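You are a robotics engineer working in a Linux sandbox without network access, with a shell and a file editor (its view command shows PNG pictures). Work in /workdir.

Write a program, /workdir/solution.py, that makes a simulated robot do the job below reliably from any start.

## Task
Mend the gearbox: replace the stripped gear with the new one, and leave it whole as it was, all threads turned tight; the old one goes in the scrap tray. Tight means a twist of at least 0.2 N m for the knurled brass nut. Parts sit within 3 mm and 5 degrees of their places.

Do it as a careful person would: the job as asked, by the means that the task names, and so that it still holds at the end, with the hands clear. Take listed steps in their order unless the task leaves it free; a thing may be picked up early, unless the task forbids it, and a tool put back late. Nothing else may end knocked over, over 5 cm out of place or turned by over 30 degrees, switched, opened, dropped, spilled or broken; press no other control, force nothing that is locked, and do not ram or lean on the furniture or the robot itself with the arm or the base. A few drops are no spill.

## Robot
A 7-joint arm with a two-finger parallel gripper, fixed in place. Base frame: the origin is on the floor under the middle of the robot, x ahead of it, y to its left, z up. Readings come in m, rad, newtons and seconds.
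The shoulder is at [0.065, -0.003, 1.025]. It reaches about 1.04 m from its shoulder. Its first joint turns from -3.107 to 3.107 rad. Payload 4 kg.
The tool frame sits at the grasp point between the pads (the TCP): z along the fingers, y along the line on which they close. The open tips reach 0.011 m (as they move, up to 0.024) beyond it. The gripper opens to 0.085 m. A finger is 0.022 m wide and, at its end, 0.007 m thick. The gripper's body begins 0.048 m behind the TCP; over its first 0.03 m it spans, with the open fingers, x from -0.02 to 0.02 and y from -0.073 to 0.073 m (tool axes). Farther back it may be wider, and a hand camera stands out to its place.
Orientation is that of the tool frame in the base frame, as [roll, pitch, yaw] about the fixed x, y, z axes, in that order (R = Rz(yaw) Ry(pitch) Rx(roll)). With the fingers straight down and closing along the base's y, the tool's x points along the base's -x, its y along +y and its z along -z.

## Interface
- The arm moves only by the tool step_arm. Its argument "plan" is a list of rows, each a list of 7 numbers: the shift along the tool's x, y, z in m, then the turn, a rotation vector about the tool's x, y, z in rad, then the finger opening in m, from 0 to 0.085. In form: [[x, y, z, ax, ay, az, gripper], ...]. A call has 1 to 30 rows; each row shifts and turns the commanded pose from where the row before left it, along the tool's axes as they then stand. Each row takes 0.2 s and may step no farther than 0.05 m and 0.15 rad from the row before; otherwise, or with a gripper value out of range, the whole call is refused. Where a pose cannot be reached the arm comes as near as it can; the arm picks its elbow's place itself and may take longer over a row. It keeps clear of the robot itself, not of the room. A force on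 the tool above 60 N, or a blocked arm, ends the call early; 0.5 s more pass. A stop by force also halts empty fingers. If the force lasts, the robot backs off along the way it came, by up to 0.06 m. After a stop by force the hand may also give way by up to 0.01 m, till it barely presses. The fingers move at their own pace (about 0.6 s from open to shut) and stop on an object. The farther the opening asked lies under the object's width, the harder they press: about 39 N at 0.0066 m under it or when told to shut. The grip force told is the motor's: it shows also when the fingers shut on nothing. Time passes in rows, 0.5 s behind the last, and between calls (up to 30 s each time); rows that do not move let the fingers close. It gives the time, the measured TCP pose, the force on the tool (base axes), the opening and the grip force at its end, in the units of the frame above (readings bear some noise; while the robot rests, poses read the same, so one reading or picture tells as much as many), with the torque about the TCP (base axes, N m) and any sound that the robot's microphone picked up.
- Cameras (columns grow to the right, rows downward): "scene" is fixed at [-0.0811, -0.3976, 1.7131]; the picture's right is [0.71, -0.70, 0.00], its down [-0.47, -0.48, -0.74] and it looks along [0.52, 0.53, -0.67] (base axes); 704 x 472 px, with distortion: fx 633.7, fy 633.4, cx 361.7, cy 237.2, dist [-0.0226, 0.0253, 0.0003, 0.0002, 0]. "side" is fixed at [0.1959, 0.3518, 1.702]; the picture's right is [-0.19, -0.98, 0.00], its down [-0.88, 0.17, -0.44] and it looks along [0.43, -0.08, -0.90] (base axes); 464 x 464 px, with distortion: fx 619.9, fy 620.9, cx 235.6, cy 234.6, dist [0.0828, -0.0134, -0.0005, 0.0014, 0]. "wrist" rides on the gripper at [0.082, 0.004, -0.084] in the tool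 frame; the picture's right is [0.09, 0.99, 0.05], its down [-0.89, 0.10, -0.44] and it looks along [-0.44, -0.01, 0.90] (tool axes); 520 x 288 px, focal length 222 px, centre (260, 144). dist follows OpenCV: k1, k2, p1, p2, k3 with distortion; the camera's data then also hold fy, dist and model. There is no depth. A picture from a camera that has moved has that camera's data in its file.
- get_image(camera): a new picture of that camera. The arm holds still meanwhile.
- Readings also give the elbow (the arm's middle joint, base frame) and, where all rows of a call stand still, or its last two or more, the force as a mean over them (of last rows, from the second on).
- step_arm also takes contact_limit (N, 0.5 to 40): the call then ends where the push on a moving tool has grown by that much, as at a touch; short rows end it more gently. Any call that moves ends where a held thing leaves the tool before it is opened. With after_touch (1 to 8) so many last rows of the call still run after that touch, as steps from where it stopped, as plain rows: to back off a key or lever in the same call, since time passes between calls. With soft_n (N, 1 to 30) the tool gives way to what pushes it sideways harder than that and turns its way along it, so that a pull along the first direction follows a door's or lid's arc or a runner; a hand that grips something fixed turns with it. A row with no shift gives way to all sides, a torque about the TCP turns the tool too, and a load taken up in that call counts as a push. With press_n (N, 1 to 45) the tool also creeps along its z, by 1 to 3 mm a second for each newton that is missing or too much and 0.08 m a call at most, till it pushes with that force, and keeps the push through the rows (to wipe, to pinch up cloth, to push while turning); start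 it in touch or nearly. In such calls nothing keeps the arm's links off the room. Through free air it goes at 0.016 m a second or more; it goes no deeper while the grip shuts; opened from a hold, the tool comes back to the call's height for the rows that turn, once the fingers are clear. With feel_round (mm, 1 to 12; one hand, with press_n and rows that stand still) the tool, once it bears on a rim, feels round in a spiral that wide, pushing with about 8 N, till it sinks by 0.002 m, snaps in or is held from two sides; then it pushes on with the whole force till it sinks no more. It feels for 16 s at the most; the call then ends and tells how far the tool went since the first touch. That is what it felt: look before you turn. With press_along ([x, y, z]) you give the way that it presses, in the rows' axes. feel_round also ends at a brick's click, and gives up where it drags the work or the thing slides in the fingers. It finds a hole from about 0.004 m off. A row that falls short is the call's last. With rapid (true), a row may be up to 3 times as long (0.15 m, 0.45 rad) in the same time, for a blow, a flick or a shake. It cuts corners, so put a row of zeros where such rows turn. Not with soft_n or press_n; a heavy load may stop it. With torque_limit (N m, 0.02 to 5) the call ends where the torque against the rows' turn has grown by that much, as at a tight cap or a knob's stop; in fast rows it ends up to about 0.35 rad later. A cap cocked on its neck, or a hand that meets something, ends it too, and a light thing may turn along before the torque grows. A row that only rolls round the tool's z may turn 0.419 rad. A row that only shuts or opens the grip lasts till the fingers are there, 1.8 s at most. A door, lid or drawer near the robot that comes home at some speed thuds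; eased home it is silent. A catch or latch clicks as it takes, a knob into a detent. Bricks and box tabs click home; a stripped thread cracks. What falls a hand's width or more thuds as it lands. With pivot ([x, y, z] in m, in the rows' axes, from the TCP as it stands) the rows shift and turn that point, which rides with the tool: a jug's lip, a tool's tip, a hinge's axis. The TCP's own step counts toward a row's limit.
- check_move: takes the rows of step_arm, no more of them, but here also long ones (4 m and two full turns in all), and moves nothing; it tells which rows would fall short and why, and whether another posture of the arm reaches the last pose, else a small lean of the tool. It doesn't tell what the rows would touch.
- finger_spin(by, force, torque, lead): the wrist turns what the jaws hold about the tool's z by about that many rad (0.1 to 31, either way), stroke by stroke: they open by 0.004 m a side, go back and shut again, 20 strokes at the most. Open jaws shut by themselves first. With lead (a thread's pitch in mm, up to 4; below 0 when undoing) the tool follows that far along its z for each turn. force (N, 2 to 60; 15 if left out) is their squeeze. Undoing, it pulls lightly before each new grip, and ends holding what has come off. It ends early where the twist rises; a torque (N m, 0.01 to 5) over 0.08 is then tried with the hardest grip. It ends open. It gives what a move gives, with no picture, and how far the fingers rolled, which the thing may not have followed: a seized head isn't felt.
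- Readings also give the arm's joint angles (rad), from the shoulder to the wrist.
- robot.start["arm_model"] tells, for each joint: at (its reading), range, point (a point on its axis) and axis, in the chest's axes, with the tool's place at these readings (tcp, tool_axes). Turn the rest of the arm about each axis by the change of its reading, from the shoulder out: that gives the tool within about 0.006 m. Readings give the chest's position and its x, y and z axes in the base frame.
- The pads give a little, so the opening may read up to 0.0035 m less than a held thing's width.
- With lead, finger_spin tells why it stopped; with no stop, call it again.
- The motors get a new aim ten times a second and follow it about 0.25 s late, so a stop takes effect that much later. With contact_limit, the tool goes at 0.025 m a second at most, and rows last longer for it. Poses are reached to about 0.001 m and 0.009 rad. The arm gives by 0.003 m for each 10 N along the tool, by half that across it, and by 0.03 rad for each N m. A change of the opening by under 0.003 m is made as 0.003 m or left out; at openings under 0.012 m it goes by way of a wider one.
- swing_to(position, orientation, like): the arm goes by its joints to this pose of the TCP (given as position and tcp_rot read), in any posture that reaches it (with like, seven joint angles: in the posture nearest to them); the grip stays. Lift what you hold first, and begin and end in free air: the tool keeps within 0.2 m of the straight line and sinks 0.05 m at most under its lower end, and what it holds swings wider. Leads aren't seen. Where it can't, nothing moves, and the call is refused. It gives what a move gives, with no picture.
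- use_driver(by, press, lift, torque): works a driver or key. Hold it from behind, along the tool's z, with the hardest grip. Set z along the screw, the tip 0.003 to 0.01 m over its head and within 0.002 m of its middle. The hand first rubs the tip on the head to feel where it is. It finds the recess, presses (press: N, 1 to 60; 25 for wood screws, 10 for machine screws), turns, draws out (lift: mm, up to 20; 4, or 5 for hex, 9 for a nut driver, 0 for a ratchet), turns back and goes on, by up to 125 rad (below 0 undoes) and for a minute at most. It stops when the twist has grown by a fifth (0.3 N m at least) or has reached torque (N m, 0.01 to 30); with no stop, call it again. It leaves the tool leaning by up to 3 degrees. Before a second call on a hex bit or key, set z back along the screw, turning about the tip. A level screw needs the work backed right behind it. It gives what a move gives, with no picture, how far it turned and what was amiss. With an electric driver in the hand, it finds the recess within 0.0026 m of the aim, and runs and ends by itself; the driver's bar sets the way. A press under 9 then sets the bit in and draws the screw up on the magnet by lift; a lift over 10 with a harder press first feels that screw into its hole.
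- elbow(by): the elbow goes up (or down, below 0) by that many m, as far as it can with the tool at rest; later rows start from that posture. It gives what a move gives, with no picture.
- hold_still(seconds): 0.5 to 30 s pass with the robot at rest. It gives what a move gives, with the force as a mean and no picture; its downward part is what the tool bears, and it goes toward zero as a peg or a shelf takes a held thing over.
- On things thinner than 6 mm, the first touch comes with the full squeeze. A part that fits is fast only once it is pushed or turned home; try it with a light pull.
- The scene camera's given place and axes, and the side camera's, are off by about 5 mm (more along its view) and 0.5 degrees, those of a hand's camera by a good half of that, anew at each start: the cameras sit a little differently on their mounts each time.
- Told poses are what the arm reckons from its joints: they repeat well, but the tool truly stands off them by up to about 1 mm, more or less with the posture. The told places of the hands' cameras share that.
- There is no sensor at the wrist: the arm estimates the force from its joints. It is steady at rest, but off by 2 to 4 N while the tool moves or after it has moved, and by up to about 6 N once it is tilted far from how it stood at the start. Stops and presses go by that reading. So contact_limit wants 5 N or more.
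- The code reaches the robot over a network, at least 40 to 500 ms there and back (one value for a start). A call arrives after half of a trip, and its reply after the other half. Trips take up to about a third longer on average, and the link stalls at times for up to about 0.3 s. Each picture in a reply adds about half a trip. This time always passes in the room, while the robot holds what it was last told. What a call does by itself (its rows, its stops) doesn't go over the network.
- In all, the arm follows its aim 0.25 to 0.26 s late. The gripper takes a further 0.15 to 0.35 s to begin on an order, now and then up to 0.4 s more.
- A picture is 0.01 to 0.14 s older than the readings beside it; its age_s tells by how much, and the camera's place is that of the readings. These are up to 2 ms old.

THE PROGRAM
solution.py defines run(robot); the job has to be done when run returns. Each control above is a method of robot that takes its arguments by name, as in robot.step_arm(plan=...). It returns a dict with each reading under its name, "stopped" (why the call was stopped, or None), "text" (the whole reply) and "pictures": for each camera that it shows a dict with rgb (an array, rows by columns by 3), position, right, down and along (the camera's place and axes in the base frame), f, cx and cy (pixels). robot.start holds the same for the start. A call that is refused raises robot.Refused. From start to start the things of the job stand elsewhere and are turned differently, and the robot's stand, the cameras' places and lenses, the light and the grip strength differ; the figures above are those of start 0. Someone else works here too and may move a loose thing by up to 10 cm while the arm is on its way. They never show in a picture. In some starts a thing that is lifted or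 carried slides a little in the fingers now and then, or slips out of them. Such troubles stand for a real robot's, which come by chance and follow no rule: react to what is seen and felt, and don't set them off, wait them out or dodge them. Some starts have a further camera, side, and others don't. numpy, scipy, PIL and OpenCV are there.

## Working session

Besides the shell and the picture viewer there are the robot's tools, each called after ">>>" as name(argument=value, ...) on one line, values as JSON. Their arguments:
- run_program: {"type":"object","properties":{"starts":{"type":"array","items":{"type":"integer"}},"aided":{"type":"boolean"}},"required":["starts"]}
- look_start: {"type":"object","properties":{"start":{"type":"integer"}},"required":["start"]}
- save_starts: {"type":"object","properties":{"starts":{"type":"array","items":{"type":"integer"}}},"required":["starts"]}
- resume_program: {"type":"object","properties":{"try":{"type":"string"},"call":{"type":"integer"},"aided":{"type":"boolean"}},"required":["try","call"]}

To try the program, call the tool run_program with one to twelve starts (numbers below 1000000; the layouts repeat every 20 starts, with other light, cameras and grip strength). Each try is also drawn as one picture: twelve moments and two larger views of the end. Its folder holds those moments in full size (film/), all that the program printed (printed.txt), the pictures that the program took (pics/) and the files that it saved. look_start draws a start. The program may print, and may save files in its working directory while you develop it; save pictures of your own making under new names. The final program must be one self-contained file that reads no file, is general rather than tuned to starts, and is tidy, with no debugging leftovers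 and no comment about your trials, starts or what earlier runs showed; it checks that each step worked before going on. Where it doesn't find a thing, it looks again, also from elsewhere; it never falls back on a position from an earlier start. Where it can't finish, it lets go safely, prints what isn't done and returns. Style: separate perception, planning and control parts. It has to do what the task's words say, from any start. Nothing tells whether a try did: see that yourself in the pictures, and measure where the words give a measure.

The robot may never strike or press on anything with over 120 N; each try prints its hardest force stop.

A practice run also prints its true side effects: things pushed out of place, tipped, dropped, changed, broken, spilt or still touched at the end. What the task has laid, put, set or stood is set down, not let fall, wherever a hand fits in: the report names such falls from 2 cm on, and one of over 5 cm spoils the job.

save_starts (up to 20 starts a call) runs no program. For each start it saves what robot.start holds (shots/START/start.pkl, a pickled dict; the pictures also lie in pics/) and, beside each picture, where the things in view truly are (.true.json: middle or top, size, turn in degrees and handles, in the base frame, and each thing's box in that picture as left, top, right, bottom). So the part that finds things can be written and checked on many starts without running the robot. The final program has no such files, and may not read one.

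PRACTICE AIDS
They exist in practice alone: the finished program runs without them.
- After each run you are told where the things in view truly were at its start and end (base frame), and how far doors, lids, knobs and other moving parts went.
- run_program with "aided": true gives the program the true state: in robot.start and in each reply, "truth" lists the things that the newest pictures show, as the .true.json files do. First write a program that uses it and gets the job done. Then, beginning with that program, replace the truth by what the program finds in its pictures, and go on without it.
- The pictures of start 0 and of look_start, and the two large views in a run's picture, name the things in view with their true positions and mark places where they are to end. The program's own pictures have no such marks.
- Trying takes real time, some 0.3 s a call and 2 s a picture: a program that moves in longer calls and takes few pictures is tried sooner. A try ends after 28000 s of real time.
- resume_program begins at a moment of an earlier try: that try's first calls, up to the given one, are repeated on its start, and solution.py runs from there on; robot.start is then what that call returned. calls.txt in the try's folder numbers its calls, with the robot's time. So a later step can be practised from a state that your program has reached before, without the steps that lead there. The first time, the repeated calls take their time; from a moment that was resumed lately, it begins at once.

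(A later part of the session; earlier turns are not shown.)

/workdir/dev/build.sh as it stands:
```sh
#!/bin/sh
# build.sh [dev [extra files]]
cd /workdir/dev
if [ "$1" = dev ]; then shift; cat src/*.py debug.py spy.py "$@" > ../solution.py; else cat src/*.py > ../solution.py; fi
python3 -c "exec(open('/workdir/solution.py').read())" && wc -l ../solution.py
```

>>> run_program(starts=[30,31,32,33,34,35,36,37,38,39,57,56], aided=true)

```text
start 30: the program ran to its end; ended at 750 s after 259 calls; force stops 0; side effects: none; picture: runs/027_start30/film.png
truly, at the start (base frame, m): output gear middle [0.526, 0.217, 0.772], turned -93.0 degrees; new gear middle [0.407, 0.239, 0.741], turned 83.0 degrees; bearing bridge middle [0.528, 0.265, 0.787], turned -93.0 degrees; knurled brass nut middle [0.528, 0.258, 0.8], turned 169.0 degrees; stripped gear middle [0.528, 0.258, 0.772], turned -93.0 degrees; scrap tray top [0.556, 0.07, 0.735], turned -107.0 degrees
truly, at the end (base frame, m): output gear middle [0.526, 0.217, 0.772], turned -93.0 degrees; new gear middle [0.528, 0.258, 0.772], turned 87.0 degrees; bearing bridge middle [0.529, 0.265, 0.787], turned -93.0 degrees; knurled brass nut middle [0.528, 0.258, 0.799], turned -160.0 degrees; stripped gear middle [0.556, 0.07, 0.745], turned -93.0 degrees; scrap tray top [0.556, 0.07, 0.735], turned -107.0 degrees; square pillar middle [0.563, -0.085, 0.798], turned -104.0 degrees; scrap tray middle [0.556, 0.07, 0.742], turned -107.0 degrees; red lamp middle [0.445, -0.107, 0.744], turned -105.0 degrees; pillar stand middle [0.563, -0.085, 0.741], turned -104.0 degrees; knurled nut middle [0.353, -0.11, 0.739], turned -131.0 degrees; leaflet middle [0.852, 0.132, 0.873], turned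 -101.0 degrees
Done: the gearbox is mended and the stripped gear lies in the tray.
real 409 cpu 15

start 31: the program ran to its end; ended at 726 s after 259 calls; force stops 0; side effects: none; picture: runs/027_start31/film.png
truly, at the start (base frame, m): output gear middle [0.496, 0.148, 0.782], turned -84.0 degrees; new gear middle [0.395, 0.03, 0.751], turned 160.0 degrees; bearing bridge middle [0.491, 0.199, 0.798], turned -84.0 degrees; knurled brass nut middle [0.492, 0.191, 0.811], turned 71.0 degrees; stripped gear middle [0.492, 0.191, 0.782], turned -84.0 degrees; scrap tray top [0.564, 0.009, 0.744], turned -164.0 degrees; scrap tray middle [0.564, 0.009, 0.751], turned -164.0 degrees; leaflet middle [0.81, 0.143, 0.877], turned -72.0 degrees; square pillar middle [0.541, -0.173, 0.807], turned -62.0 degrees
truly, at the end (base frame, m): output gear middle [0.496, 0.148, 0.782], turned -84.0 degrees; new gear middle [0.492, 0.191, 0.782], turned 156.0 degrees; bearing bridge middle [0.491, 0.199, 0.798], turned -84.0 degrees; knurled brass nut middle [0.492, 0.191, 0.81], turned -148.0 degrees; stripped gear middle [0.562, 0.007, 0.754], turned -84.0 degrees; scrap tray top [0.564, 0.009, 0.744], turned -164.0 degrees; square pillar middle [0.541, -0.173, 0.807], turned -62.0 degrees; scrap tray middle [0.564, 0.009, 0.751], turned -164.0 degrees; pillar stand middle [0.541, -0.173, 0.75], turned -62.0 degrees; knurled nut middle [0.389, -0.204, 0.748], turned -138.0 degrees; red lamp middle [0.49, -0.227, 0.753], turned -59.0 degrees; leaflet middle [0.81, 0.143, 0.877], turned -72.0 degrees
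Done: the gearbox is mended and the stripped gear lies in the tray.
real 425 cpu 17

start 32: the program ran to its end; ended at 645 s after 268 calls; force stops 0; side effects: none; picture: runs/027_start32/film.png
truly, at the start (base frame, m): output gear middle [0.606, 0.21, 0.79], turned -84.0 degrees; new gear middle [0.519, 0.098, 0.759], turned 8.0 degrees; bearing bridge middle [0.601, 0.258, 0.805], turned -84.0 degrees; knurled brass nut middle [0.602, 0.251, 0.817], turned -84.0 degrees; stripped gear middle [0.602, 0.251, 0.79], turned -84.0 degrees; scrap tray top [0.738, 0.032, 0.753], turned -98.0 degrees; knurled nut middle [0.479, -0.132, 0.757], turned -46.0 degrees; red lamp middle [0.576, -0.099, 0.761], turned -79.0 degrees; scrap tray middle [0.738, 0.032, 0.76], turned -98.0 degrees
truly, at the end (base frame, m): output gear middle [0.606, 0.21, 0.79], turned -84.0 degrees; new gear middle [0.601, 0.251, 0.79], turned 6.0 degrees; bearing bridge middle [0.601, 0.258, 0.805], turned -85.0 degrees; knurled brass nut middle [0.602, 0.251, 0.817], turned -63.0 degrees; stripped gear middle [0.737, 0.037, 0.763], turned -84.0 degrees; scrap tray top [0.738, 0.032, 0.753], turned -98.0 degrees; square pillar middle [0.746, -0.143, 0.816], turned -135.0 degrees; scrap tray middle [0.738, 0.032, 0.76], turned -98.0 degrees; red lamp middle [0.576, -0.099, 0.761], turned -79.0 degrees; pillar stand middle [0.746, -0.143, 0.759], turned -135.0 degrees; leaflet middle [0.939, 0.202, 0.889], turned -90.0 degrees; knurled nut middle [0.479, -0.132, 0.757], turned -46.0 degrees; lap clock middle [0.815, -0.272, 0.773], turned -102.0 degrees; clock stand middle [0.815, -0.272, 0.756], turned -102.0 degrees; gate foot middle [0.699, -0.307, 0.768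], turned -73.0 degrees
Done: the gearbox is mended and the stripped gear lies in the tray.
real 377 cpu 16

start 33: the program ran to its end; ended at 1036 s after 360 calls; force stops 0; side effects: none; picture: runs/027_start33/film.png
truly, at the start (base frame, m): output gear middle [0.573, 0.177, 0.788], turned -85.0 degrees; new gear middle [0.465, -0.067, 0.758], turned -119.0 degrees; bearing bridge middle [0.569, 0.225, 0.804], turned -85.0 degrees; knurled brass nut middle [0.57, 0.218, 0.815], turned -85.0 degrees; stripped gear middle [0.57, 0.218, 0.788], turned -85.0 degrees; scrap tray top [0.618, 0.024, 0.752], turned -18.0 degrees; scrap tray middle [0.618, 0.024, 0.758], turned -18.0 degrees; knurled nut middle [0.514, -0.126, 0.755], turned -83.0 degrees; square pillar middle [0.663, -0.111, 0.815], turned -111.0 degrees
truly, at the end (base frame, m): output gear middle [0.573, 0.177, 0.788], turned -85.0 degrees; new gear middle [0.57, 0.218, 0.788], turned -56.0 degrees; bearing bridge middle [0.57, 0.226, 0.804], turned -85.0 degrees; knurled brass nut middle [0.57, 0.218, 0.815], turned -53.0 degrees; stripped gear middle [0.62, 0.026, 0.761], turned -85.0 degrees; scrap tray top [0.619, 0.024, 0.752], turned -18.0 degrees; square pillar middle [0.663, -0.111, 0.815], turned -111.0 degrees; scrap tray middle [0.619, 0.024, 0.758], turned -18.0 degrees; knurled nut middle [0.514, -0.126, 0.755], turned -83.0 degrees; pillar stand middle [0.663, -0.111, 0.758], turned -111.0 degrees; leaflet middle [0.846, 0.127, 0.872], turned -91.0 degrees; red lamp middle [0.583, -0.218, 0.759], turned -129.0 degrees
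Trying again: the bearing bridge is not between the pads.
Trying again: the bearing bridge has to be gripped anew, squarely.
Trying again: the bearing bridge is not between the pads.
Trying again: the bearing bridge has slid in the fingers.
Done: the gearbox is mended and the stripped gear lies in the tray.
real 605 cpu 93

start 34: the program ran to its end; ended at 726 s after 282 calls; force stops 0; side effects: none; picture: runs/027_start34/film.png
truly, at the start (base frame, m): output gear middle [0.597, 0.06, 0.776], turned -94.0 degrees; new gear middle [0.437, -0.044, 0.745], turned 50.0 degrees; bearing bridge middle [0.601, 0.109, 0.792], turned -94.0 degrees; knurled brass nut middle [0.6, 0.102, 0.805], turned -125.0 degrees; stripped gear middle [0.6, 0.102, 0.776], turned -94.0 degrees; scrap tray top [0.672, -0.075, 0.739], turned 75.0 degrees; knurled nut middle [0.463, -0.326, 0.742], turned -78.0 degrees; crossbar middle [0.436, -0.476, 0.744], turned -110.0 degrees; red lamp middle [0.573, -0.245, 0.747], turned -99.0 degrees; square pillar middle [0.655, -0.252, 0.802], turned -54.0 degrees; gate foot middle [0.617, -0.497, 0.752], turned -58.0 degrees; pillar stand middle [0.655, -0.252, 0.745], turned -54.0 degrees
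truly, at the end (base frame, m): output gear middle [0.597, 0.06, 0.776], turned -94.0 degrees; new gear middle [0.6, 0.101, 0.776], turned 57.0 degrees; bearing bridge middle [0.601, 0.108, 0.792], turned -94.0 degrees; knurled brass nut middle [0.6, 0.102, 0.803], turned 1.0 degrees; stripped gear middle [0.672, -0.075, 0.749], turned -94.0 degrees; scrap tray top [0.672, -0.075, 0.739], turned 75.0 degrees; square pillar middle [0.655, -0.252, 0.802], turned -54.0 degrees; scrap tray middle [0.672, -0.075, 0.745], turned 75.0 degrees; red lamp middle [0.573, -0.245, 0.747], turned -99.0 degrees; pillar stand middle [0.655, -0.252, 0.745], turned -54.0 degrees; leaflet middle [0.941, -0.004, 0.867], turned -91.0 degrees; knurled nut middle [0.463, -0.326, 0.742], turned -78.0 degrees
Trying again: the brass nut seems to have been moved.
Done: the gearbox is mended and the stripped gear lies in the tray.
real 397 cpu 16

start 35: the program ran to its end; ended at 814 s after 330 calls; force stops 0; side effects: none; picture: runs/027_start35/film.png
truly, at the start (base frame, m): output gear middle [0.656, 0.095, 0.776], turned -92.0 degrees; new gear middle [0.529, 0.043, 0.746], turned 38.0 degrees; bearing bridge middle [0.658, 0.143, 0.791], turned -92.0 degrees; knurled brass nut middle [0.658, 0.135, 0.804], turned 9.0 degrees; stripped gear middle [0.658, 0.135, 0.776], turned -92.0 degrees; scrap tray top [0.594, -0.078, 0.74], turned -30.0 degrees; scrap tray middle [0.594, -0.078, 0.746], turned -30.0 degrees; knurled nut middle [0.493, -0.237, 0.744], turned -77.0 degrees
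truly, at the end (base frame, m): output gear middle [0.656, 0.095, 0.776], turned -92.0 degrees; new gear middle [0.658, 0.136, 0.776], turned 43.0 degrees; bearing bridge middle [0.658, 0.143, 0.791], turned -92.0 degrees; knurled brass nut middle [0.658, 0.135, 0.803], turned 35.0 degrees; stripped gear middle [0.594, -0.081, 0.75], turned -85.0 degrees; scrap tray top [0.594, -0.078, 0.74], turned -30.0 degrees; scrap tray middle [0.594, -0.078, 0.746], turned -30.0 degrees; knurled nut middle [0.493, -0.237, 0.744], turned -77.0 degrees; square pillar middle [0.744, -0.223, 0.803], turned -118.0 degrees; red lamp middle [0.601, -0.282, 0.747], turned -46.0 degrees; pillar stand middle [0.744, -0.223, 0.746], turned -118.0 degrees
Trying again: the brass nut is not between the pads.
Trying again: the brass nut has to be gripped anew, squarely.
Done: the gearbox is mended and the stripped gear lies in the tray.
real 508 cpu 47

start 36: the program ran to its end; ended at 756 s after 287 calls; force stops 0; side effects: none; picture: runs/027_start36/film.png
truly, at the start (base frame, m): output gear middle [0.552, 0.331, 0.792], turned -84.0 degrees; new gear middle [0.468, 0.231, 0.76], turned -71.0 degrees; bearing bridge middle [0.546, 0.382, 0.808], turned -84.0 degrees; knurled brass nut middle [0.547, 0.374, 0.82], turned -84.0 degrees; stripped gear middle [0.547, 0.374, 0.792], turned -84.0 degrees; scrap tray top [0.668, 0.257, 0.753], turned -63.0 degrees
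truly, at the end (base frame, m): output gear middle [0.552, 0.331, 0.792], turned -84.0 degrees; new gear middle [0.547, 0.375, 0.792], turned -52.0 degrees; bearing bridge middle [0.547, 0.381, 0.808], turned -84.0 degrees; knurled brass nut middle [0.547, 0.374, 0.82], turned -79.0 degrees; stripped gear middle [0.668, 0.258, 0.763], turned -84.0 degrees; scrap tray top [0.668, 0.257, 0.753], turned -63.0 degrees; scrap tray middle [0.668, 0.257, 0.76], turned -63.0 degrees; square pillar middle [0.689, 0.002, 0.816], turned -124.0 degrees; red lamp middle [0.598, 0.017, 0.761], turned -100.0 degrees; leaflet middle [0.858, 0.457, 0.888], turned -81.0 degrees; pillar stand middle [0.689, 0.002, 0.759], turned -124.0 degrees; knurled nut middle [0.467, -0.035, 0.757], turned -135.0 degrees
Done: the gearbox is mended and the stripped gear lies in the tray.
real 465 cpu 57

start 37: the program ran to its end; ended at 692 s after 265 calls; force stops 0; side effects: none; picture: runs/027_start37/film.png
truly, at the start (base frame, m): output gear middle [0.526, 0.226, 0.779], turned -87.0 degrees; new gear middle [0.488, 0.085, 0.746], turned -47.0 degrees; bearing bridge middle [0.523, 0.277, 0.795], turned -87.0 degrees; knurled brass nut middle [0.524, 0.269, 0.807], turned 47.0 degrees; stripped gear middle [0.524, 0.269, 0.779], turned -87.0 degrees; scrap tray top [0.425, 0.233, 0.74], turned 26.0 degrees; square pillar middle [0.566, -0.127, 0.803], turned -108.0 degrees; knurled nut middle [0.481, -0.107, 0.744], turned -36.0 degrees; pillar stand middle [0.566, -0.127, 0.746], turned -108.0 degrees; gate foot middle [0.557, -0.324, 0.754], turned -81.0 degrees; red lamp middle [0.504, -0.052, 0.749], turned -58.0 degrees; crossbar middle [0.464, -0.356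, 0.746], turned -82.0 degrees; lap clock middle [0.67, -0.316, 0.762], turned -88.0 degrees; clock stand middle [0.67, -0.316, 0.744], turned -88.0 degrees; square pillar middle [0.655, -0.471, 0.803], turned -64.0 degrees; pillar stand middle [0.655, -0.471, 0.746], turned -64.0 degrees
truly, at the end (base frame, m): output gear middle [0.526, 0.226, 0.779], turned -87.0 degrees; new gear middle [0.524, 0.269, 0.779], turned -42.0 degrees; bearing bridge middle [0.524, 0.277, 0.795], turned -87.0 degrees; knurled brass nut middle [0.524, 0.269, 0.807], turned -111.0 degrees; stripped gear middle [0.425, 0.235, 0.75], turned -87.0 degrees; scrap tray top [0.425, 0.233, 0.74], turned 26.0 degrees; scrap tray middle [0.425, 0.233, 0.747], turned 26.0 degrees; leaflet middle [0.699, 0.163, 0.862], turned -93.0 degrees; red lamp middle [0.504, -0.052, 0.749], turned -58.0 degrees
Done: the gearbox is mended and the stripped gear lies in the tray.
real 432 cpu 19

start 38: the program ran to its end; ended at 793 s after 261 calls; force stops 0; side effects: none; picture: runs/027_start38/film.png
truly, at the start (base frame, m): output gear middle [0.507, 0.295, 0.773], turned -87.0 degrees; new gear middle [0.396, 0.361, 0.742], turned 75.0 degrees; bearing bridge middle [0.504, 0.344, 0.788], turned -87.0 degrees; knurled brass nut middle [0.505, 0.337, 0.8], turned 69.0 degrees; stripped gear middle [0.505, 0.337, 0.773], turned -87.0 degrees; scrap tray top [0.472, 0.049, 0.736], turned 163.0 degrees; scrap tray middle [0.472, 0.049, 0.742], turned 163.0 degrees; leaflet middle [0.787, 0.425, 0.86], turned -95.0 degrees; square pillar middle [0.601, -0.066, 0.799], turned -91.0 degrees
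truly, at the end (base frame, m): output gear middle [0.507, 0.295, 0.773], turned -87.0 degrees; new gear middle [0.505, 0.337, 0.773], turned 77.0 degrees; bearing bridge middle [0.505, 0.344, 0.788], turned -87.0 degrees; knurled brass nut middle [0.505, 0.337, 0.8], turned -168.0 degrees; stripped gear middle [0.471, 0.05, 0.746], turned -87.0 degrees; scrap tray top [0.472, 0.049, 0.736], turned 163.0 degrees; knurled nut middle [0.401, -0.043, 0.739], turned -132.0 degrees; scrap tray middle [0.472, 0.049, 0.742], turned 163.0 degrees; red lamp middle [0.501, -0.072, 0.743], turned -80.0 degrees; square pillar middle [0.601, -0.066, 0.799], turned -91.0 degrees; pillar stand middle [0.601, -0.066, 0.742], turned -91.0 degrees; crossbar middle [0.435, -0.221, 0.741], turned -86.0 degrees
Done: the gearbox is mended and the stripped gear lies in the tray.
real 452 cpu 18

start 39: the program ran to its end; ended at 747 s after 272 calls; force stops 0; side effects: none; picture: runs/027_start39/film.png
truly, at the start (base frame, m): output gear middle [0.618, 0.107, 0.779], turned -90.0 degrees; new gear middle [0.53, 0.218, 0.747], turned -133.0 degrees; bearing bridge middle [0.618, 0.157, 0.795], turned -90.0 degrees; knurled brass nut middle [0.618, 0.149, 0.806], turned -90.0 degrees; stripped gear middle [0.618, 0.149, 0.779], turned -90.0 degrees; scrap tray top [0.729, 0.048, 0.741], turned 122.0 degrees; red lamp middle [0.537, -0.265, 0.748], turned -108.0 degrees; knurled nut middle [0.538, -0.167, 0.744], turned -39.0 degrees; crossbar middle [0.51, -0.439, 0.746], turned -72.0 degrees; square pillar middle [0.703, -0.202, 0.804], turned -41.0 degrees
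truly, at the end (base frame, m): output gear middle [0.618, 0.107, 0.779], turned -90.0 degrees; new gear middle [0.618, 0.149, 0.779], turned -134.0 degrees; bearing bridge middle [0.618, 0.157, 0.795], turned -90.0 degrees; knurled brass nut middle [0.618, 0.149, 0.807], turned -120.0 degrees; stripped gear middle [0.729, 0.049, 0.751], turned -90.0 degrees; scrap tray top [0.729, 0.048, 0.741], turned 122.0 degrees; scrap tray middle [0.729, 0.048, 0.747], turned 122.0 degrees; square pillar middle [0.703, -0.202, 0.804], turned -41.0 degrees; leaflet middle [0.93, 0.173, 0.868], turned -90.0 degrees; knurled nut middle [0.538, -0.167, 0.744], turned -39.0 degrees; pillar stand middle [0.703, -0.202, 0.747], turned -41.0 degrees
Done: the gearbox is mended and the stripped gear lies in the tray.
real 413 cpu 16

start 57: the program ran to its end; ended at 712 s after 301 calls; force stops 0; side effects: none; picture: runs/027_start57/film.png
truly, at the start (base frame, m): output gear middle [0.526, 0.226, 0.779], turned -87.0 degrees; new gear middle [0.488, 0.085, 0.746], turned -47.0 degrees; bearing bridge middle [0.523, 0.277, 0.795], turned -87.0 degrees; knurled brass nut middle [0.524, 0.269, 0.807], turned 47.0 degrees; stripped gear middle [0.524, 0.269, 0.779], turned -87.0 degrees; scrap tray top [0.425, 0.233, 0.74], turned 26.0 degrees; scrap tray middle [0.425, 0.233, 0.747], turned 26.0 degrees
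truly, at the end (base frame, m): output gear middle [0.526, 0.226, 0.779], turned -87.0 degrees; new gear middle [0.524, 0.269, 0.779], turned -103.0 degrees; bearing bridge middle [0.524, 0.277, 0.795], turned -87.0 degrees; knurled brass nut middle [0.524, 0.269, 0.807], turned -141.0 degrees; stripped gear middle [0.426, 0.235, 0.75], turned -87.0 degrees; scrap tray top [0.425, 0.233, 0.74], turned 26.0 degrees; scrap tray middle [0.425, 0.233, 0.747], turned 26.0 degrees; leaflet middle [0.699, 0.163, 0.862], turned -93.0 degrees; red lamp middle [0.504, -0.052, 0.749], turned -58.0 degrees
Trying again: the new gear seems to have been moved.
Done: the gearbox is mended and the stripped gear lies in the tray.
real 438 cpu 16

start 56: the program ran to its end; ended at 706 s after 307 calls; force stops 0; side effects: none; picture: runs/027_start56/film.png
truly, at the start (base frame, m): output gear middle [0.552, 0.331, 0.792], turned -84.0 degrees; new gear middle [0.468, 0.231, 0.76], turned -71.0 degrees; bearing bridge middle [0.546, 0.382, 0.808], turned -84.0 degrees; knurled brass nut middle [0.547, 0.374, 0.82], turned -84.0 degrees; stripped gear middle [0.547, 0.374, 0.792], turned -84.0 degrees; scrap tray top [0.668, 0.257, 0.753], turned -63.0 degrees; knurled nut middle [0.467, -0.035, 0.757], turned -135.0 degrees; red lamp middle [0.598, 0.017, 0.761], turned -100.0 degrees; square pillar middle [0.689, 0.002, 0.816], turned -124.0 degrees; pillar stand middle [0.689, 0.002, 0.759], turned -124.0 degrees; crossbar middle [0.478, -0.193, 0.759], turned -88.0 degrees; scrap tray middle [0.668, 0.257, 0.76], turned -63.0 degrees
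truly, at the end (base frame, m): output gear middle [0.552, 0.331, 0.792], turned -84.0 degrees; new gear middle [0.547, 0.374, 0.792], turned -67.0 degrees; bearing bridge middle [0.546, 0.382, 0.808], turned -84.0 degrees; knurled brass nut middle [0.547, 0.374, 0.82], turned -86.0 degrees; stripped gear middle [0.667, 0.257, 0.763], turned -84.0 degrees; scrap tray top [0.668, 0.257, 0.753], turned -63.0 degrees; scrap tray middle [0.668, 0.257, 0.76], turned -63.0 degrees; square pillar middle [0.689, 0.002, 0.816], turned -124.0 degrees; red lamp middle [0.598, 0.017, 0.761], turned -100.0 degrees; leaflet middle [0.858, 0.457, 0.888], turned -81.0 degrees; pillar stand middle [0.689, 0.002, 0.759], turned -124.0 degrees; knurled nut middle [0.467, -0.035, 0.757], turned -135.0 degrees
Trying again: the new gear has slid in the fingers.
Trying again: the brass nut seems to have been moved.
Done: the gearbox is mended and the stripped gear lies in the tray.
real 424 cpu 31
```

```bash
cd /workdir && for d in runs/027*; do echo -n "${d: -7} "; grep 'finger_spin.*tighten' $d/log.txt | tail -1 | sed 's/.*\] F/F/' | cut -c1-260; done; grep '^  #' runs/027_start36/log.txt | cut -c1-170 | head -60
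```

```text
start30 F [-0.2, -0.3, 0.4] M 0.06 w 0.0355 0.0 {'fingers rolled': 7.854, 'strokes': 5} the twist at the wrist rose to the torque asked for 
start31 F [-0.5, 0.3, -1.4] M 0.03 w 0.0367 0.0 {'fingers rolled': 14.591, 'strokes': 7} the twist at the wrist rose to the torque asked for ('q', [0.672, 0.66, 0.391, 1.731, -0.318, 0.813, -1.426])
start32 F [-0.7, 0.6, 1.1] M -0.16 w 0.0363 0.1 {'fingers rolled': 13.683, 'strokes': 7} the twist at the wrist rose to the torque asked for 
start33 F [2.2, -0.6, 0.3] M 0.1 w 0.0352 0.1 {'fingers rolled': 10.647, 'strokes': 6} the twist at the wrist rose to the torque asked for 
start34 F [2.0, -0.2, 2.0] M -0.16 w 0.0357 0.1 {'fingers rolled': 9.652, 'strokes': 6} the twist at the wrist rose to the torque asked for 
start35 F [0.6, 0.7, -1.9] M 0.31 w 0.0351 0.0 {'fingers rolled': 11.449, 'strokes': 6} the twist at the wrist rose to the torque asked for 
start36 F [-2.7, -2.5, -0.5] M 0.03 w 0.0372 0.0 {'fingers rolled': 14.416, 'strokes': 7} the twist at the wrist rose to the torque asked for 
start37 F [-0.1, -0.7, 0.2] M 0.04 w 0.0373 0.0 {'fingers rolled': 1.658, 'strokes': 3} the twist at the wrist rose to the torque asked for 
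start38 F [0.5, -1.4, -0.1] M 0.19 w 0.0352 0.0 {'fingers rolled': 0.035, 'strokes': 2} the twist at the wrist rose to the torque asked for ('q', [0.82, 0.82, 0.318, 1.41, -0.291, 0.955, -1.599])
start39 F [0.4, -0.5, 0.1] M -0.25 w 0.0369 0.0 {'fingers rolled': 8.308, 'strokes': 5} the twist at the wrist rose to the torque asked for ('q', [0.443, 0.857, 0.337, 1.307, -0.272, 1.026, -1.375])
start56 F [-0.7, -1.0, -2.4] M 0.02 w 0.0372 0.0 {'fingers rolled': 14.591, 'strokes': 7} the twist at the wrist rose to the torque asked for 
start57 F [0.1, -0.3, 0.9] M 0.14 w 0.0371 0.1 {'fingers rolled': 1.658, 'strokes': 3} the twist at the wrist rose to the torque asked for 
  # find_gearbox  [545.6 372.5 816.0 y-84 t0] 2.2s
  # find_gearbox  [547.3 375.1 816.9 y-84 t0] 0.8s
  # best_match scrap tray {'tumbled': False} (0.8312, '[667.7 258.1 760.9 y27 t0]') 3.2s
  # best_match new gear {'tumbled': False} (1.0136, '[469.1 231.6 754.3 y4 t0]') 0.6s
  # === BRING brass nut park
  # grasp brass nut  ('[547.3 375.1 838.4 y96 t180]', 'G[0.0 0.0 16.4 y-180 t180]') 0.1s
  # parking  [548.9 173.8 776.4 y96 t180] 0.1s
  # best_match brass nut {'tumbled': False} (1.0914, '[549.3 173.6 759.7 y-1 t0]') 0.1s
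  # === BRING bearing bridge park
  # grasp bearing bridge  ('[546.5 382.7 826.4 y96 t180]', 'G[0.0 0.0 19.2 y-180 t180]') 0.0s
  # shift_in_hand bearing bridge  -0.0002 0.0s
  # parking  [447.8 364.8 774.3 y96 t180] 0.1s
  # best_match bearing bridge {'tumbled': False} (1.1177, '[448.4 365.0 754.9 y-84 t0]') 0.5s
  # === BRING stripped gear scrap
  # best_match scrap tray {'tumbled': False} (0.8186, '[667.3 258.5 760.9 y27 t0]') 0.6s
  # grasp stripped gear  ('[547.3 375.1 815.6 y96 t180]', 'G[0.0 0.0 29.6 y-180 t180]') 0.2s
  # shift_in_hand stripped gear  0.0003 0.0s
  # scrapping  [667.4 257.9 787.8 y96 t180] 0.0s
  # tracked scrap tray  [667.2 259.2 760.9 y27 t0] 0.0s
  # best_match scrap tray {'tumbled': False} (0.8278, '[667.5 258.6 760.9 y27 t0]') 0.6s
  # best_match stripped gear {'tumbled': False} (0.8308, '[667.9 257.6 754.3 y0 t0]') 0.1s
  # === BRING new gear fit
  # best_match new gear {'tumbled': False} (0.9777, '[468.7 231.6 754.3 y4 t0]') 0.2s
  # grasp new gear  ('[468.7 231.6 783.9 y96 t180]', 'G[0.0 0.0 29.6 y92 t180]') 0.2s
  # tracked new gear  [468.3 231.9 754.3 y4 t0] 0.0s
  # shift_in_hand new gear  -0.0003 0.0s
  # seating  [547.2 375.8 815.9 y98 t180] 0.0s
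  # shift_in_hand new gear  -0.0001 0.0s
  # on_stud new gear  [547.4 375.5 786.0 y-82 t0] 0.0s
  # === BRING bearing bridge fit
  # best_match bearing bridge {'tumbled': False} (0.4341, '[426.5 405.8 754.9 y-83 t0]') 0.4s
  # best_match bearing bridge {'tumbled': True} (0.4611, '[426.5 405.8 753.5 y-84 t2]') 11.3s
  # best_match bearing bridge {'tumbled': False} (1.1334, '[422.3 449.2 754.9 y-84 t0]') 0.8s
  # best_match bearing bridge {'tumbled': True} (1.1485, '[422.5 448.9 753.7 y-84 t2]') 14.4s
  # worth_a_look bearing bridge  [[422.5, 448.9, 753.7], [428.6, 390.7, 754.1]] 15.2s
  # best_match bearing bridge {'tumbled': False} (1.1147, '[422.1 449.2 754.9 y-84 t0]') 0.4s
  # best_match bearing bridge {'tumbled': True} (1.1632, '[422.1 448.7 753.6 y-84 t1]') 13.0s
  # grasp bearing bridge  ('[422.1 449.2 775.0 y96 t180]', 'G[0.0 0.0 20.1 y-180 t180]') 0.0s
  # tracked bearing bridge  [421.8 449.1 754.9 y-84 t0] 0.0s
  # shift_in_hand bearing bridge  -0.0001 0.0s
  # seating  [546.5 382.6 827.2 y96 t180] 0.0s
  # shift_in_hand bearing bridge  -0.0 0.0s
  # on_stud bearing bridge  [546.9 382.2 807.2 y-84 t0] 0.0s
  # === BRING brass nut screw_on
  # best_match brass nut {'tumbled': False} (1.0776, '[549.4 173.4 759.7 y-0 t0]') 0.1s
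  # grasp brass nut  ('[549.4 173.4 776.1 y96 t180]', 'G[0.0 0.0 16.4 y97 t180]') 0.1s
  # tracked brass nut  [549.3 173.8 759.7 y-1 t0] 0.0s
  # shift_in_hand brass nut  0.0001 0.0s
  # seating  [547.3 375.2 837.9 y103 t180] 0.0s
  # shift_in_hand brass nut  -0.0 0.0s
  # start_thread  True 0.0s
  # on_stud brass nut  [547.5 375.0 821.9 y-84 t0] 0.0s
  # === BRING stripped gear scrap
  # best_match scrap tray {'tumbled': False} (0.8384, '[667.5 258.4 760.9 y27 t0]') 0.7s
  # best_match stripped gear {'tumbled': False} (0.8379, '[667.7 257.5 754.3 y-0 t0]') 0.1s
  # PRINT Done: the gearbox is mended and the stripped gear lies in the tray.
  # PRINT real 465 cpu 57
```

```bash
cd /workdir && dev/build.sh && diff dev/solution_025.py solution.py; grep -c -E 'pickle|truth|LOG' solution.py; cp solution.py dev/solution_028.py
```

```text
1840 ../solution.py
932c932
<         """The cells of the one stretch of bare mat on which the gearbox stands."""
---
>         """The cells of the wide stretches of bare mat that adjoin the gearbox."""
936c936,937
<         return self._as_cells(patches == 1 + np.bincount(patches[near], minlength=2)[1:].argmax()) > 0
---
>         sizes = np.bincount(patches[near], minlength=2)[1:]
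>         return self._as_cells(np.isin(patches, 1 + np.flatnonzero(sizes > 0.3 * sizes.max()))) > 0
0
```

>>> run_program(starts=[200,201,202,203,204,205,206,207,208,209], aided=false)

```text
start 200: the program ran to its end; ended at 725 s after 310 calls; force stops 0; side effects: none; picture: runs/028_start200/film.png
truly, at the start (base frame, m): output gear middle [0.556, 0.26, 0.78], turned -88.0 degrees; new gear middle [0.478, 0.107, 0.748], turned 82.0 degrees; bearing bridge middle [0.554, 0.311, 0.796], turned -88.0 degrees; knurled brass nut middle [0.554, 0.303, 0.81], turned 148.0 degrees; stripped gear middle [0.554, 0.303, 0.78], turned -88.0 degrees; scrap tray top [0.445, 0.222, 0.742], turned 143.0 degrees; red lamp middle [0.545, -0.027, 0.751], turned -45.0 degrees; square pillar middle [0.655, -0.036, 0.805], turned -129.0 degrees; knurled nut middle [0.509, -0.088, 0.746], turned -36.0 degrees; scrap tray middle [0.445, 0.222, 0.749], turned 143.0 degrees; pillar stand middle [0.655, -0.036, 0.748], turned -129.0 degrees
truly, at the end (base frame, m): output gear middle [0.556, 0.26, 0.78], turned -88.0 degrees; new gear middle [0.554, 0.303, 0.78], turned 77.0 degrees; bearing bridge middle [0.554, 0.31, 0.796], turned -88.0 degrees; knurled brass nut middle [0.554, 0.303, 0.808], turned -96.0 degrees; stripped gear middle [0.446, 0.222, 0.752], turned -88.0 degrees; scrap tray top [0.445, 0.222, 0.742], turned 143.0 degrees; scrap tray middle [0.445, 0.222, 0.749], turned 143.0 degrees; red lamp middle [0.545, -0.027, 0.751], turned -45.0 degrees
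Trying again: the bearing bridge is not between the pads.
Trying again: the bearing bridge has slid in the fingers.
Done: the gearbox is mended and the stripped gear lies in the tray.

start 201: the program ran to its end; ended at 1053 s after 290 calls; force stops 0; side effects: none; picture: runs/028_start201/film.png
truly, at the start (base frame, m): output gear middle [0.633, 0.218, 0.777], turned -93.0 degrees; new gear middle [0.629, 0.127, 0.744], turned -61.0 degrees; bearing bridge middle [0.636, 0.27, 0.793], turned -93.0 degrees; knurled brass nut middle [0.635, 0.262, 0.806], turned -93.0 degrees; stripped gear middle [0.635, 0.262, 0.777], turned -93.0 degrees; scrap tray top [0.616, -0.01, 0.738], turned -98.0 degrees
truly, at the end (base frame, m): output gear middle [0.633, 0.218, 0.777], turned -93.0 degrees; new gear middle [0.636, 0.262, 0.777], turned -33.0 degrees; bearing bridge middle [0.636, 0.27, 0.793], turned -93.0 degrees; knurled brass nut middle [0.635, 0.262, 0.806], turned 8.0 degrees; stripped gear middle [0.615, -0.008, 0.748], turned -91.0 degrees; scrap tray top [0.616, -0.01, 0.738], turned -98.0 degrees; square pillar middle [0.707, -0.097, 0.801], turned -116.0 degrees; scrap tray middle [0.616, -0.01, 0.745], turned -98.0 degrees; knurled nut middle [0.5, -0.105, 0.741], turned -63.0 degrees; red lamp middle [0.589, -0.148, 0.746], turned -103.0 degrees; pillar stand middle [0.707, -0.097, 0.744], turned -116.0 degrees; gate foot middle [0.618, -0.303, 0.753], turned -116.0 degrees
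Trying again: the nut did not come off in the fingers.
Done: the gearbox is mended and the stripped gear lies in the tray.

start 202: the program ran to its end; ended at 787 s after 260 calls; force stops 0; side effects: none; picture: runs/028_start202/film.png
truly, at the start (base frame, m): output gear middle [0.525, 0.186, 0.787], turned -85.0 degrees; new gear middle [0.47, 0.064, 0.754], turned 40.0 degrees; bearing bridge middle [0.52, 0.237, 0.803], turned -85.0 degrees; knurled brass nut middle [0.521, 0.229, 0.815], turned -85.0 degrees; stripped gear middle [0.521, 0.229, 0.787], turned -85.0 degrees; scrap tray top [0.645, 0.102, 0.748], turned -113.0 degrees; scrap tray middle [0.645, 0.102, 0.755], turned -113.0 degrees
truly, at the end (base frame, m): output gear middle [0.525, 0.186, 0.787], turned -85.0 degrees; new gear middle [0.521, 0.229, 0.787], turned 35.0 degrees; bearing bridge middle [0.52, 0.236, 0.803], turned -85.0 degrees; knurled brass nut middle [0.521, 0.229, 0.815], turned -43.0 degrees; stripped gear middle [0.645, 0.103, 0.758], turned -85.0 degrees; scrap tray top [0.645, 0.102, 0.748], turned -113.0 degrees; scrap tray middle [0.645, 0.102, 0.755], turned -113.0 degrees; red lamp middle [0.535, -0.092, 0.756], turned -134.0 degrees; square pillar middle [0.617, -0.169, 0.811], turned -84.0 degrees; leaflet middle [0.863, 0.154, 0.876], turned -80.0 degrees; pillar stand middle [0.617, -0.169, 0.754], turned -84.0 degrees; knurled nut middle [0.479, -0.195, 0.751], turned -32.0 degrees
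Done: the gearbox is mended and the stripped gear lies in the tray.

start 203: the program ran to its end; ended at 797 s after 265 calls; force stops 0; side effects: none; picture: runs/028_start203/film.png
truly, at the start (base frame, m): output gear middle [0.622, 0.335, 0.782], turned -85.0 degrees; new gear middle [0.664, 0.195, 0.751], turned 97.0 degrees; bearing bridge middle [0.618, 0.385, 0.798], turned -85.0 degrees; knurled brass nut middle [0.618, 0.378, 0.811], turned 26.0 degrees; stripped gear middle [0.618, 0.378, 0.782], turned -85.0 degrees; scrap tray top [0.534, 0.348, 0.744], turned -84.0 degrees; scrap tray middle [0.534, 0.348, 0.751], turned -84.0 degrees
truly, at the end (base frame, m): output gear middle [0.622, 0.335, 0.782], turned -85.0 degrees; new gear middle [0.619, 0.377, 0.782], turned 96.0 degrees; bearing bridge middle [0.618, 0.385, 0.798], turned -84.0 degrees; knurled brass nut middle [0.618, 0.378, 0.81], turned -85.0 degrees; stripped gear middle [0.535, 0.347, 0.754], turned -85.0 degrees; scrap tray top [0.534, 0.348, 0.744], turned -84.0 degrees; scrap tray middle [0.534, 0.348, 0.751], turned -84.0 degrees
Done: the gearbox is mended and the stripped gear lies in the tray.

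start 204: the program ran to its end; ended at 816 s after 267 calls; force stops 0; side effects: none; picture: runs/028_start204/film.png
truly, at the start (base frame, m): output gear middle [0.648, 0.286, 0.776], turned -87.0 degrees; new gear middle [0.565, 0.056, 0.746], turned 67.0 degrees; bearing bridge middle [0.646, 0.334, 0.791], turned -87.0 degrees; knurled brass nut middle [0.646, 0.327, 0.803], turned 18.0 degrees; stripped gear middle [0.646, 0.327, 0.776], turned -87.0 degrees; scrap tray top [0.66, 0.162, 0.74], turned 168.0 degrees
truly, at the end (base frame, m): output gear middle [0.648, 0.286, 0.776], turned -87.0 degrees; new gear middle [0.646, 0.327, 0.776], turned 19.0 degrees; bearing bridge middle [0.646, 0.334, 0.791], turned -87.0 degrees; knurled brass nut middle [0.646, 0.327, 0.803], turned -157.0 degrees; stripped gear middle [0.661, 0.161, 0.75], turned -87.0 degrees; scrap tray top [0.66, 0.162, 0.74], turned 168.0 degrees; scrap tray middle [0.66, 0.162, 0.747], turned 168.0 degrees; square pillar middle [0.729, -0.082, 0.803], turned -124.0 degrees; knurled nut middle [0.51, -0.068, 0.743], turned -120.0 degrees; red lamp middle [0.632, -0.096, 0.749], turned -80.0 degrees; pillar stand middle [0.729, -0.082, 0.746], turned -124.0 degrees; leaflet middle [0.879, 0.371, 0.874], turned -86.0 degrees
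Done: the gearbox is mended and the stripped gear lies in the tray.

start 205: the program ran to its end; ended at 459 s after 264 calls; force stops 0; side effects: none; picture: runs/028_start205/film.png
truly, at the start (base frame, m): output gear middle [0.685, 0.081, 0.777], turned -93.0 degrees; new gear middle [0.568, 0.038, 0.746], turned 123.0 degrees; bearing bridge middle [0.688, 0.129, 0.792], turned -93.0 degrees; knurled brass nut middle [0.688, 0.122, 0.804], turned -93.0 degrees; stripped gear middle [0.688, 0.122, 0.777], turned -93.0 degrees; scrap tray top [0.749, -0.04, 0.74], turned 39.0 degrees; knurled nut middle [0.517, -0.229, 0.743], turned -108.0 degrees; red lamp middle [0.58, -0.24, 0.747], turned -110.0 degrees; square pillar middle [0.768, -0.249, 0.803], turned -37.0 degrees; crossbar middle [0.529, -0.422, 0.746], turned -79.0 degrees; pillar stand middle [0.768, -0.249, 0.746], turned -37.0 degrees; scrap tray middle [0.749, -0.04, 0.747], turned 39.0 degrees
truly, at the end (base frame, m): output gear middle [0.685, 0.081, 0.777], turned -93.0 degrees; new gear middle [0.568, 0.038, 0.746], turned 123.0 degrees; bearing bridge middle [0.688, 0.129, 0.792], turned -92.0 degrees; knurled brass nut middle [0.688, 0.122, 0.804], turned -63.0 degrees; stripped gear middle [0.688, 0.122, 0.777], turned -93.0 degrees; scrap tray top [0.749, -0.04, 0.74], turned 39.0 degrees; scrap tray middle [0.749, -0.04, 0.747], turned 39.0 degrees; leaflet middle [0.977, 0.092, 0.862], turned -89.0 degrees
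Trying again: the nut did not come off in the fingers.
Trying again: the nut did not come off in the fingers.
Trying again: the nut did not come off in the fingers.
Trying again: the fingers can't get down round the brass nut.
Trying again: the fingers can't get down round the brass nut.
Trying again: the fingers can't get down round the brass nut.
Trying again: the nut did not come off in the fingers.
Trying again: the fingers can't get down round the brass nut.
Trying again: the nut did not come off in the fingers.
Trying again: the nut did not come off in the fingers.
Trying again: the nut did not come off in the fingers.
Trying again: the fingers can't get down round the brass nut.
Stopped, as the brass nut didn't get there in 12 attempts. Not done: take off the nut and the bridge; put the stripped gear in the tray; fit the new gear; put the bridge back; screw the nut tight; see that the stripped gear is still in the tray.

start 206: the program ran to its end; ended at 772 s after 285 calls; force stops 0; side effects: none; picture: runs/028_start206/film.png
truly, at the start (base frame, m): output gear middle [0.675, 0.163, 0.778], turned -90.0 degrees; new gear middle [0.793, 0.134, 0.746], turned 161.0 degrees; bearing bridge middle [0.675, 0.213, 0.794], turned -90.0 degrees; knurled brass nut middle [0.675, 0.206, 0.806], turned -178.0 degrees; stripped gear middle [0.675, 0.206, 0.778], turned -90.0 degrees; scrap tray top [0.704, 0.0, 0.74], turned -59.0 degrees
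truly, at the end (base frame, m): output gear middle [0.675, 0.163, 0.778], turned -90.0 degrees; new gear middle [0.675, 0.206, 0.778], turned 164.0 degrees; bearing bridge middle [0.675, 0.213, 0.794], turned -90.0 degrees; knurled brass nut middle [0.675, 0.206, 0.806], turned -143.0 degrees; stripped gear middle [0.707, 0.002, 0.75], turned -90.0 degrees; scrap tray top [0.704, 0.0, 0.74], turned -59.0 degrees; scrap tray middle [0.704, 0.0, 0.746], turned -59.0 degrees; red lamp middle [0.64, -0.12, 0.749], turned -40.0 degrees; knurled nut middle [0.571, -0.135, 0.743], turned -75.0 degrees; square pillar middle [0.797, -0.163, 0.803], turned -54.0 degrees; pillar stand middle [0.797, -0.163, 0.746], turned -54.0 degrees
Trying again: the new gear has to be gripped anew, squarely.
Done: the gearbox is mended and the stripped gear lies in the tray.

start 207: the program ran to its end; ended at 794 s after 308 calls; force stops 0; side effects: none; picture: runs/028_start207/film.png
truly, at the start (base frame, m): output gear middle [0.545, 0.275, 0.787], turned -86.0 degrees; new gear middle [0.464, 0.086, 0.756], turned 159.0 degrees; bearing bridge middle [0.542, 0.325, 0.803], turned -86.0 degrees; knurled brass nut middle [0.542, 0.317, 0.815], turned -86.0 degrees; stripped gear middle [0.542, 0.317, 0.787], turned -86.0 degrees; scrap tray top [0.58, 0.096, 0.75], turned -46.0 degrees; scrap tray middle [0.58, 0.096, 0.756], turned -46.0 degrees; red lamp middle [0.531, -0.038, 0.758], turned -78.0 degrees; square pillar middle [0.645, -0.026, 0.813], turned -71.0 degrees; knurled nut middle [0.43, -0.074, 0.753], turned -124.0 degrees
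truly, at the end (base frame, m): output gear middle [0.545, 0.275, 0.787], turned -86.0 degrees; new gear middle [0.543, 0.317, 0.787], turned 155.0 degrees; bearing bridge middle [0.542, 0.324, 0.803], turned -86.0 degrees; knurled brass nut middle [0.542, 0.317, 0.815], turned 175.0 degrees; stripped gear middle [0.582, 0.098, 0.76], turned -86.0 degrees; scrap tray top [0.58, 0.096, 0.75], turned -46.0 degrees; square pillar middle [0.645, -0.026, 0.813], turned -71.0 degrees; scrap tray middle [0.58, 0.096, 0.756], turned -46.0 degrees; red lamp middle [0.531, -0.038, 0.758], turned -78.0 degrees; knurled nut middle [0.43, -0.074, 0.753], turned -124.0 degrees; pillar stand middle [0.645, -0.026, 0.756], turned -71.0 degrees
Trying again: the new gear is not between the pads.
Trying again: the bearing bridge has slid in the fingers.
Done: the gearbox is mended and the stripped gear lies in the tray.

start 208: the program ran to its end; ended at 676 s after 271 calls; force stops 0; side effects: none; picture: runs/028_start208/film.png
truly, at the start (base frame, m): output gear middle [0.673, 0.167, 0.788], turned -92.0 degrees; new gear middle [0.602, -0.045, 0.757], turned 176.0 degrees; bearing bridge middle [0.675, 0.216, 0.803], turned -92.0 degrees; knurled brass nut middle [0.675, 0.209, 0.815], turned -92.0 degrees; stripped gear middle [0.675, 0.209, 0.788], turned -92.0 degrees; scrap tray top [0.7, 0.008, 0.751], turned -93.0 degrees; knurled nut middle [0.53, -0.131, 0.754], turned -85.0 degrees; red lamp middle [0.623, -0.135, 0.759], turned -46.0 degrees; scrap tray middle [0.7, 0.008, 0.758], turned -93.0 degrees; square pillar middle [0.766, -0.13, 0.814], turned -137.0 degrees
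truly, at the end (base frame, m): output gear middle [0.673, 0.167, 0.788], turned -92.0 degrees; new gear middle [0.675, 0.209, 0.788], turned 161.0 degrees; bearing bridge middle [0.675, 0.216, 0.803], turned -92.0 degrees; knurled brass nut middle [0.675, 0.209, 0.815], turned -99.0 degrees; stripped gear middle [0.701, 0.007, 0.761], turned -92.0 degrees; scrap tray top [0.7, 0.008, 0.751], turned -93.0 degrees; scrap tray middle [0.7, 0.008, 0.758], turned -93.0 degrees; square pillar middle [0.766, -0.13, 0.814], turned -137.0 degrees; red lamp middle [0.623, -0.135, 0.759], turned -46.0 degrees; knurled nut middle [0.53, -0.131, 0.754], turned -85.0 degrees; pillar stand middle [0.766, -0.13, 0.757], turned -137.0 degrees; leaflet middle [1.001, 0.07, 0.883], turned -86.0 degrees
Done: the gearbox is mended and the stripped gear lies in the tray.

start 209: the program ran to its end; ended at 736 s after 322 calls; force stops 0; side effects: none; picture: runs/028_start209/film.png
truly, at the start (base frame, m): output gear middle [0.581, 0.136, 0.784], turned -95.0 degrees; new gear middle [0.516, 0.103, 0.752], turned 109.0 degrees; bearing bridge middle [0.586, 0.186, 0.8], turned -95.0 degrees; knurled brass nut middle [0.585, 0.179, 0.813], turned -94.0 degrees; stripped gear middle [0.585, 0.179, 0.784], turned -95.0 degrees; scrap tray top [0.712, -0.067, 0.746], turned -106.0 degrees
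truly, at the end (base frame, m): output gear middle [0.581, 0.136, 0.784], turned -95.0 degrees; new gear middle [0.585, 0.179, 0.784], turned 160.0 degrees; bearing bridge middle [0.586, 0.186, 0.8], turned -95.0 degrees; knurled brass nut middle [0.585, 0.179, 0.812], turned -176.0 degrees; stripped gear middle [0.712, -0.066, 0.756], turned -35.0 degrees; scrap tray top [0.712, -0.067, 0.746], turned -106.0 degrees; square pillar middle [0.644, -0.158, 0.809], turned -120.0 degrees; scrap tray middle [0.712, -0.067, 0.753], turned -106.0 degrees; pillar stand middle [0.644, -0.158, 0.752], turned -120.0 degrees; red lamp middle [0.514, -0.158, 0.753], turned -141.0 degrees; knurled nut middle [0.466, -0.233, 0.749], turned -70.0 degrees; leaflet middle [0.925, 0.045, 0.876], turned -98.0 degrees; lap clock middle [0.696, -0.36, 0.765], turned -93.0 degrees; clock stand middle [0.696, -0.36, 0.749], turned -93.0 degrees; gate foot middle [0.547, -0.384, 0.76], turned -87.0 degrees
Trying again: the new gear seems to have been moved.
Trying again: the new gear has slid in the fingers.
Done: the gearbox is mended and the stripped gear lies in the tray.
```

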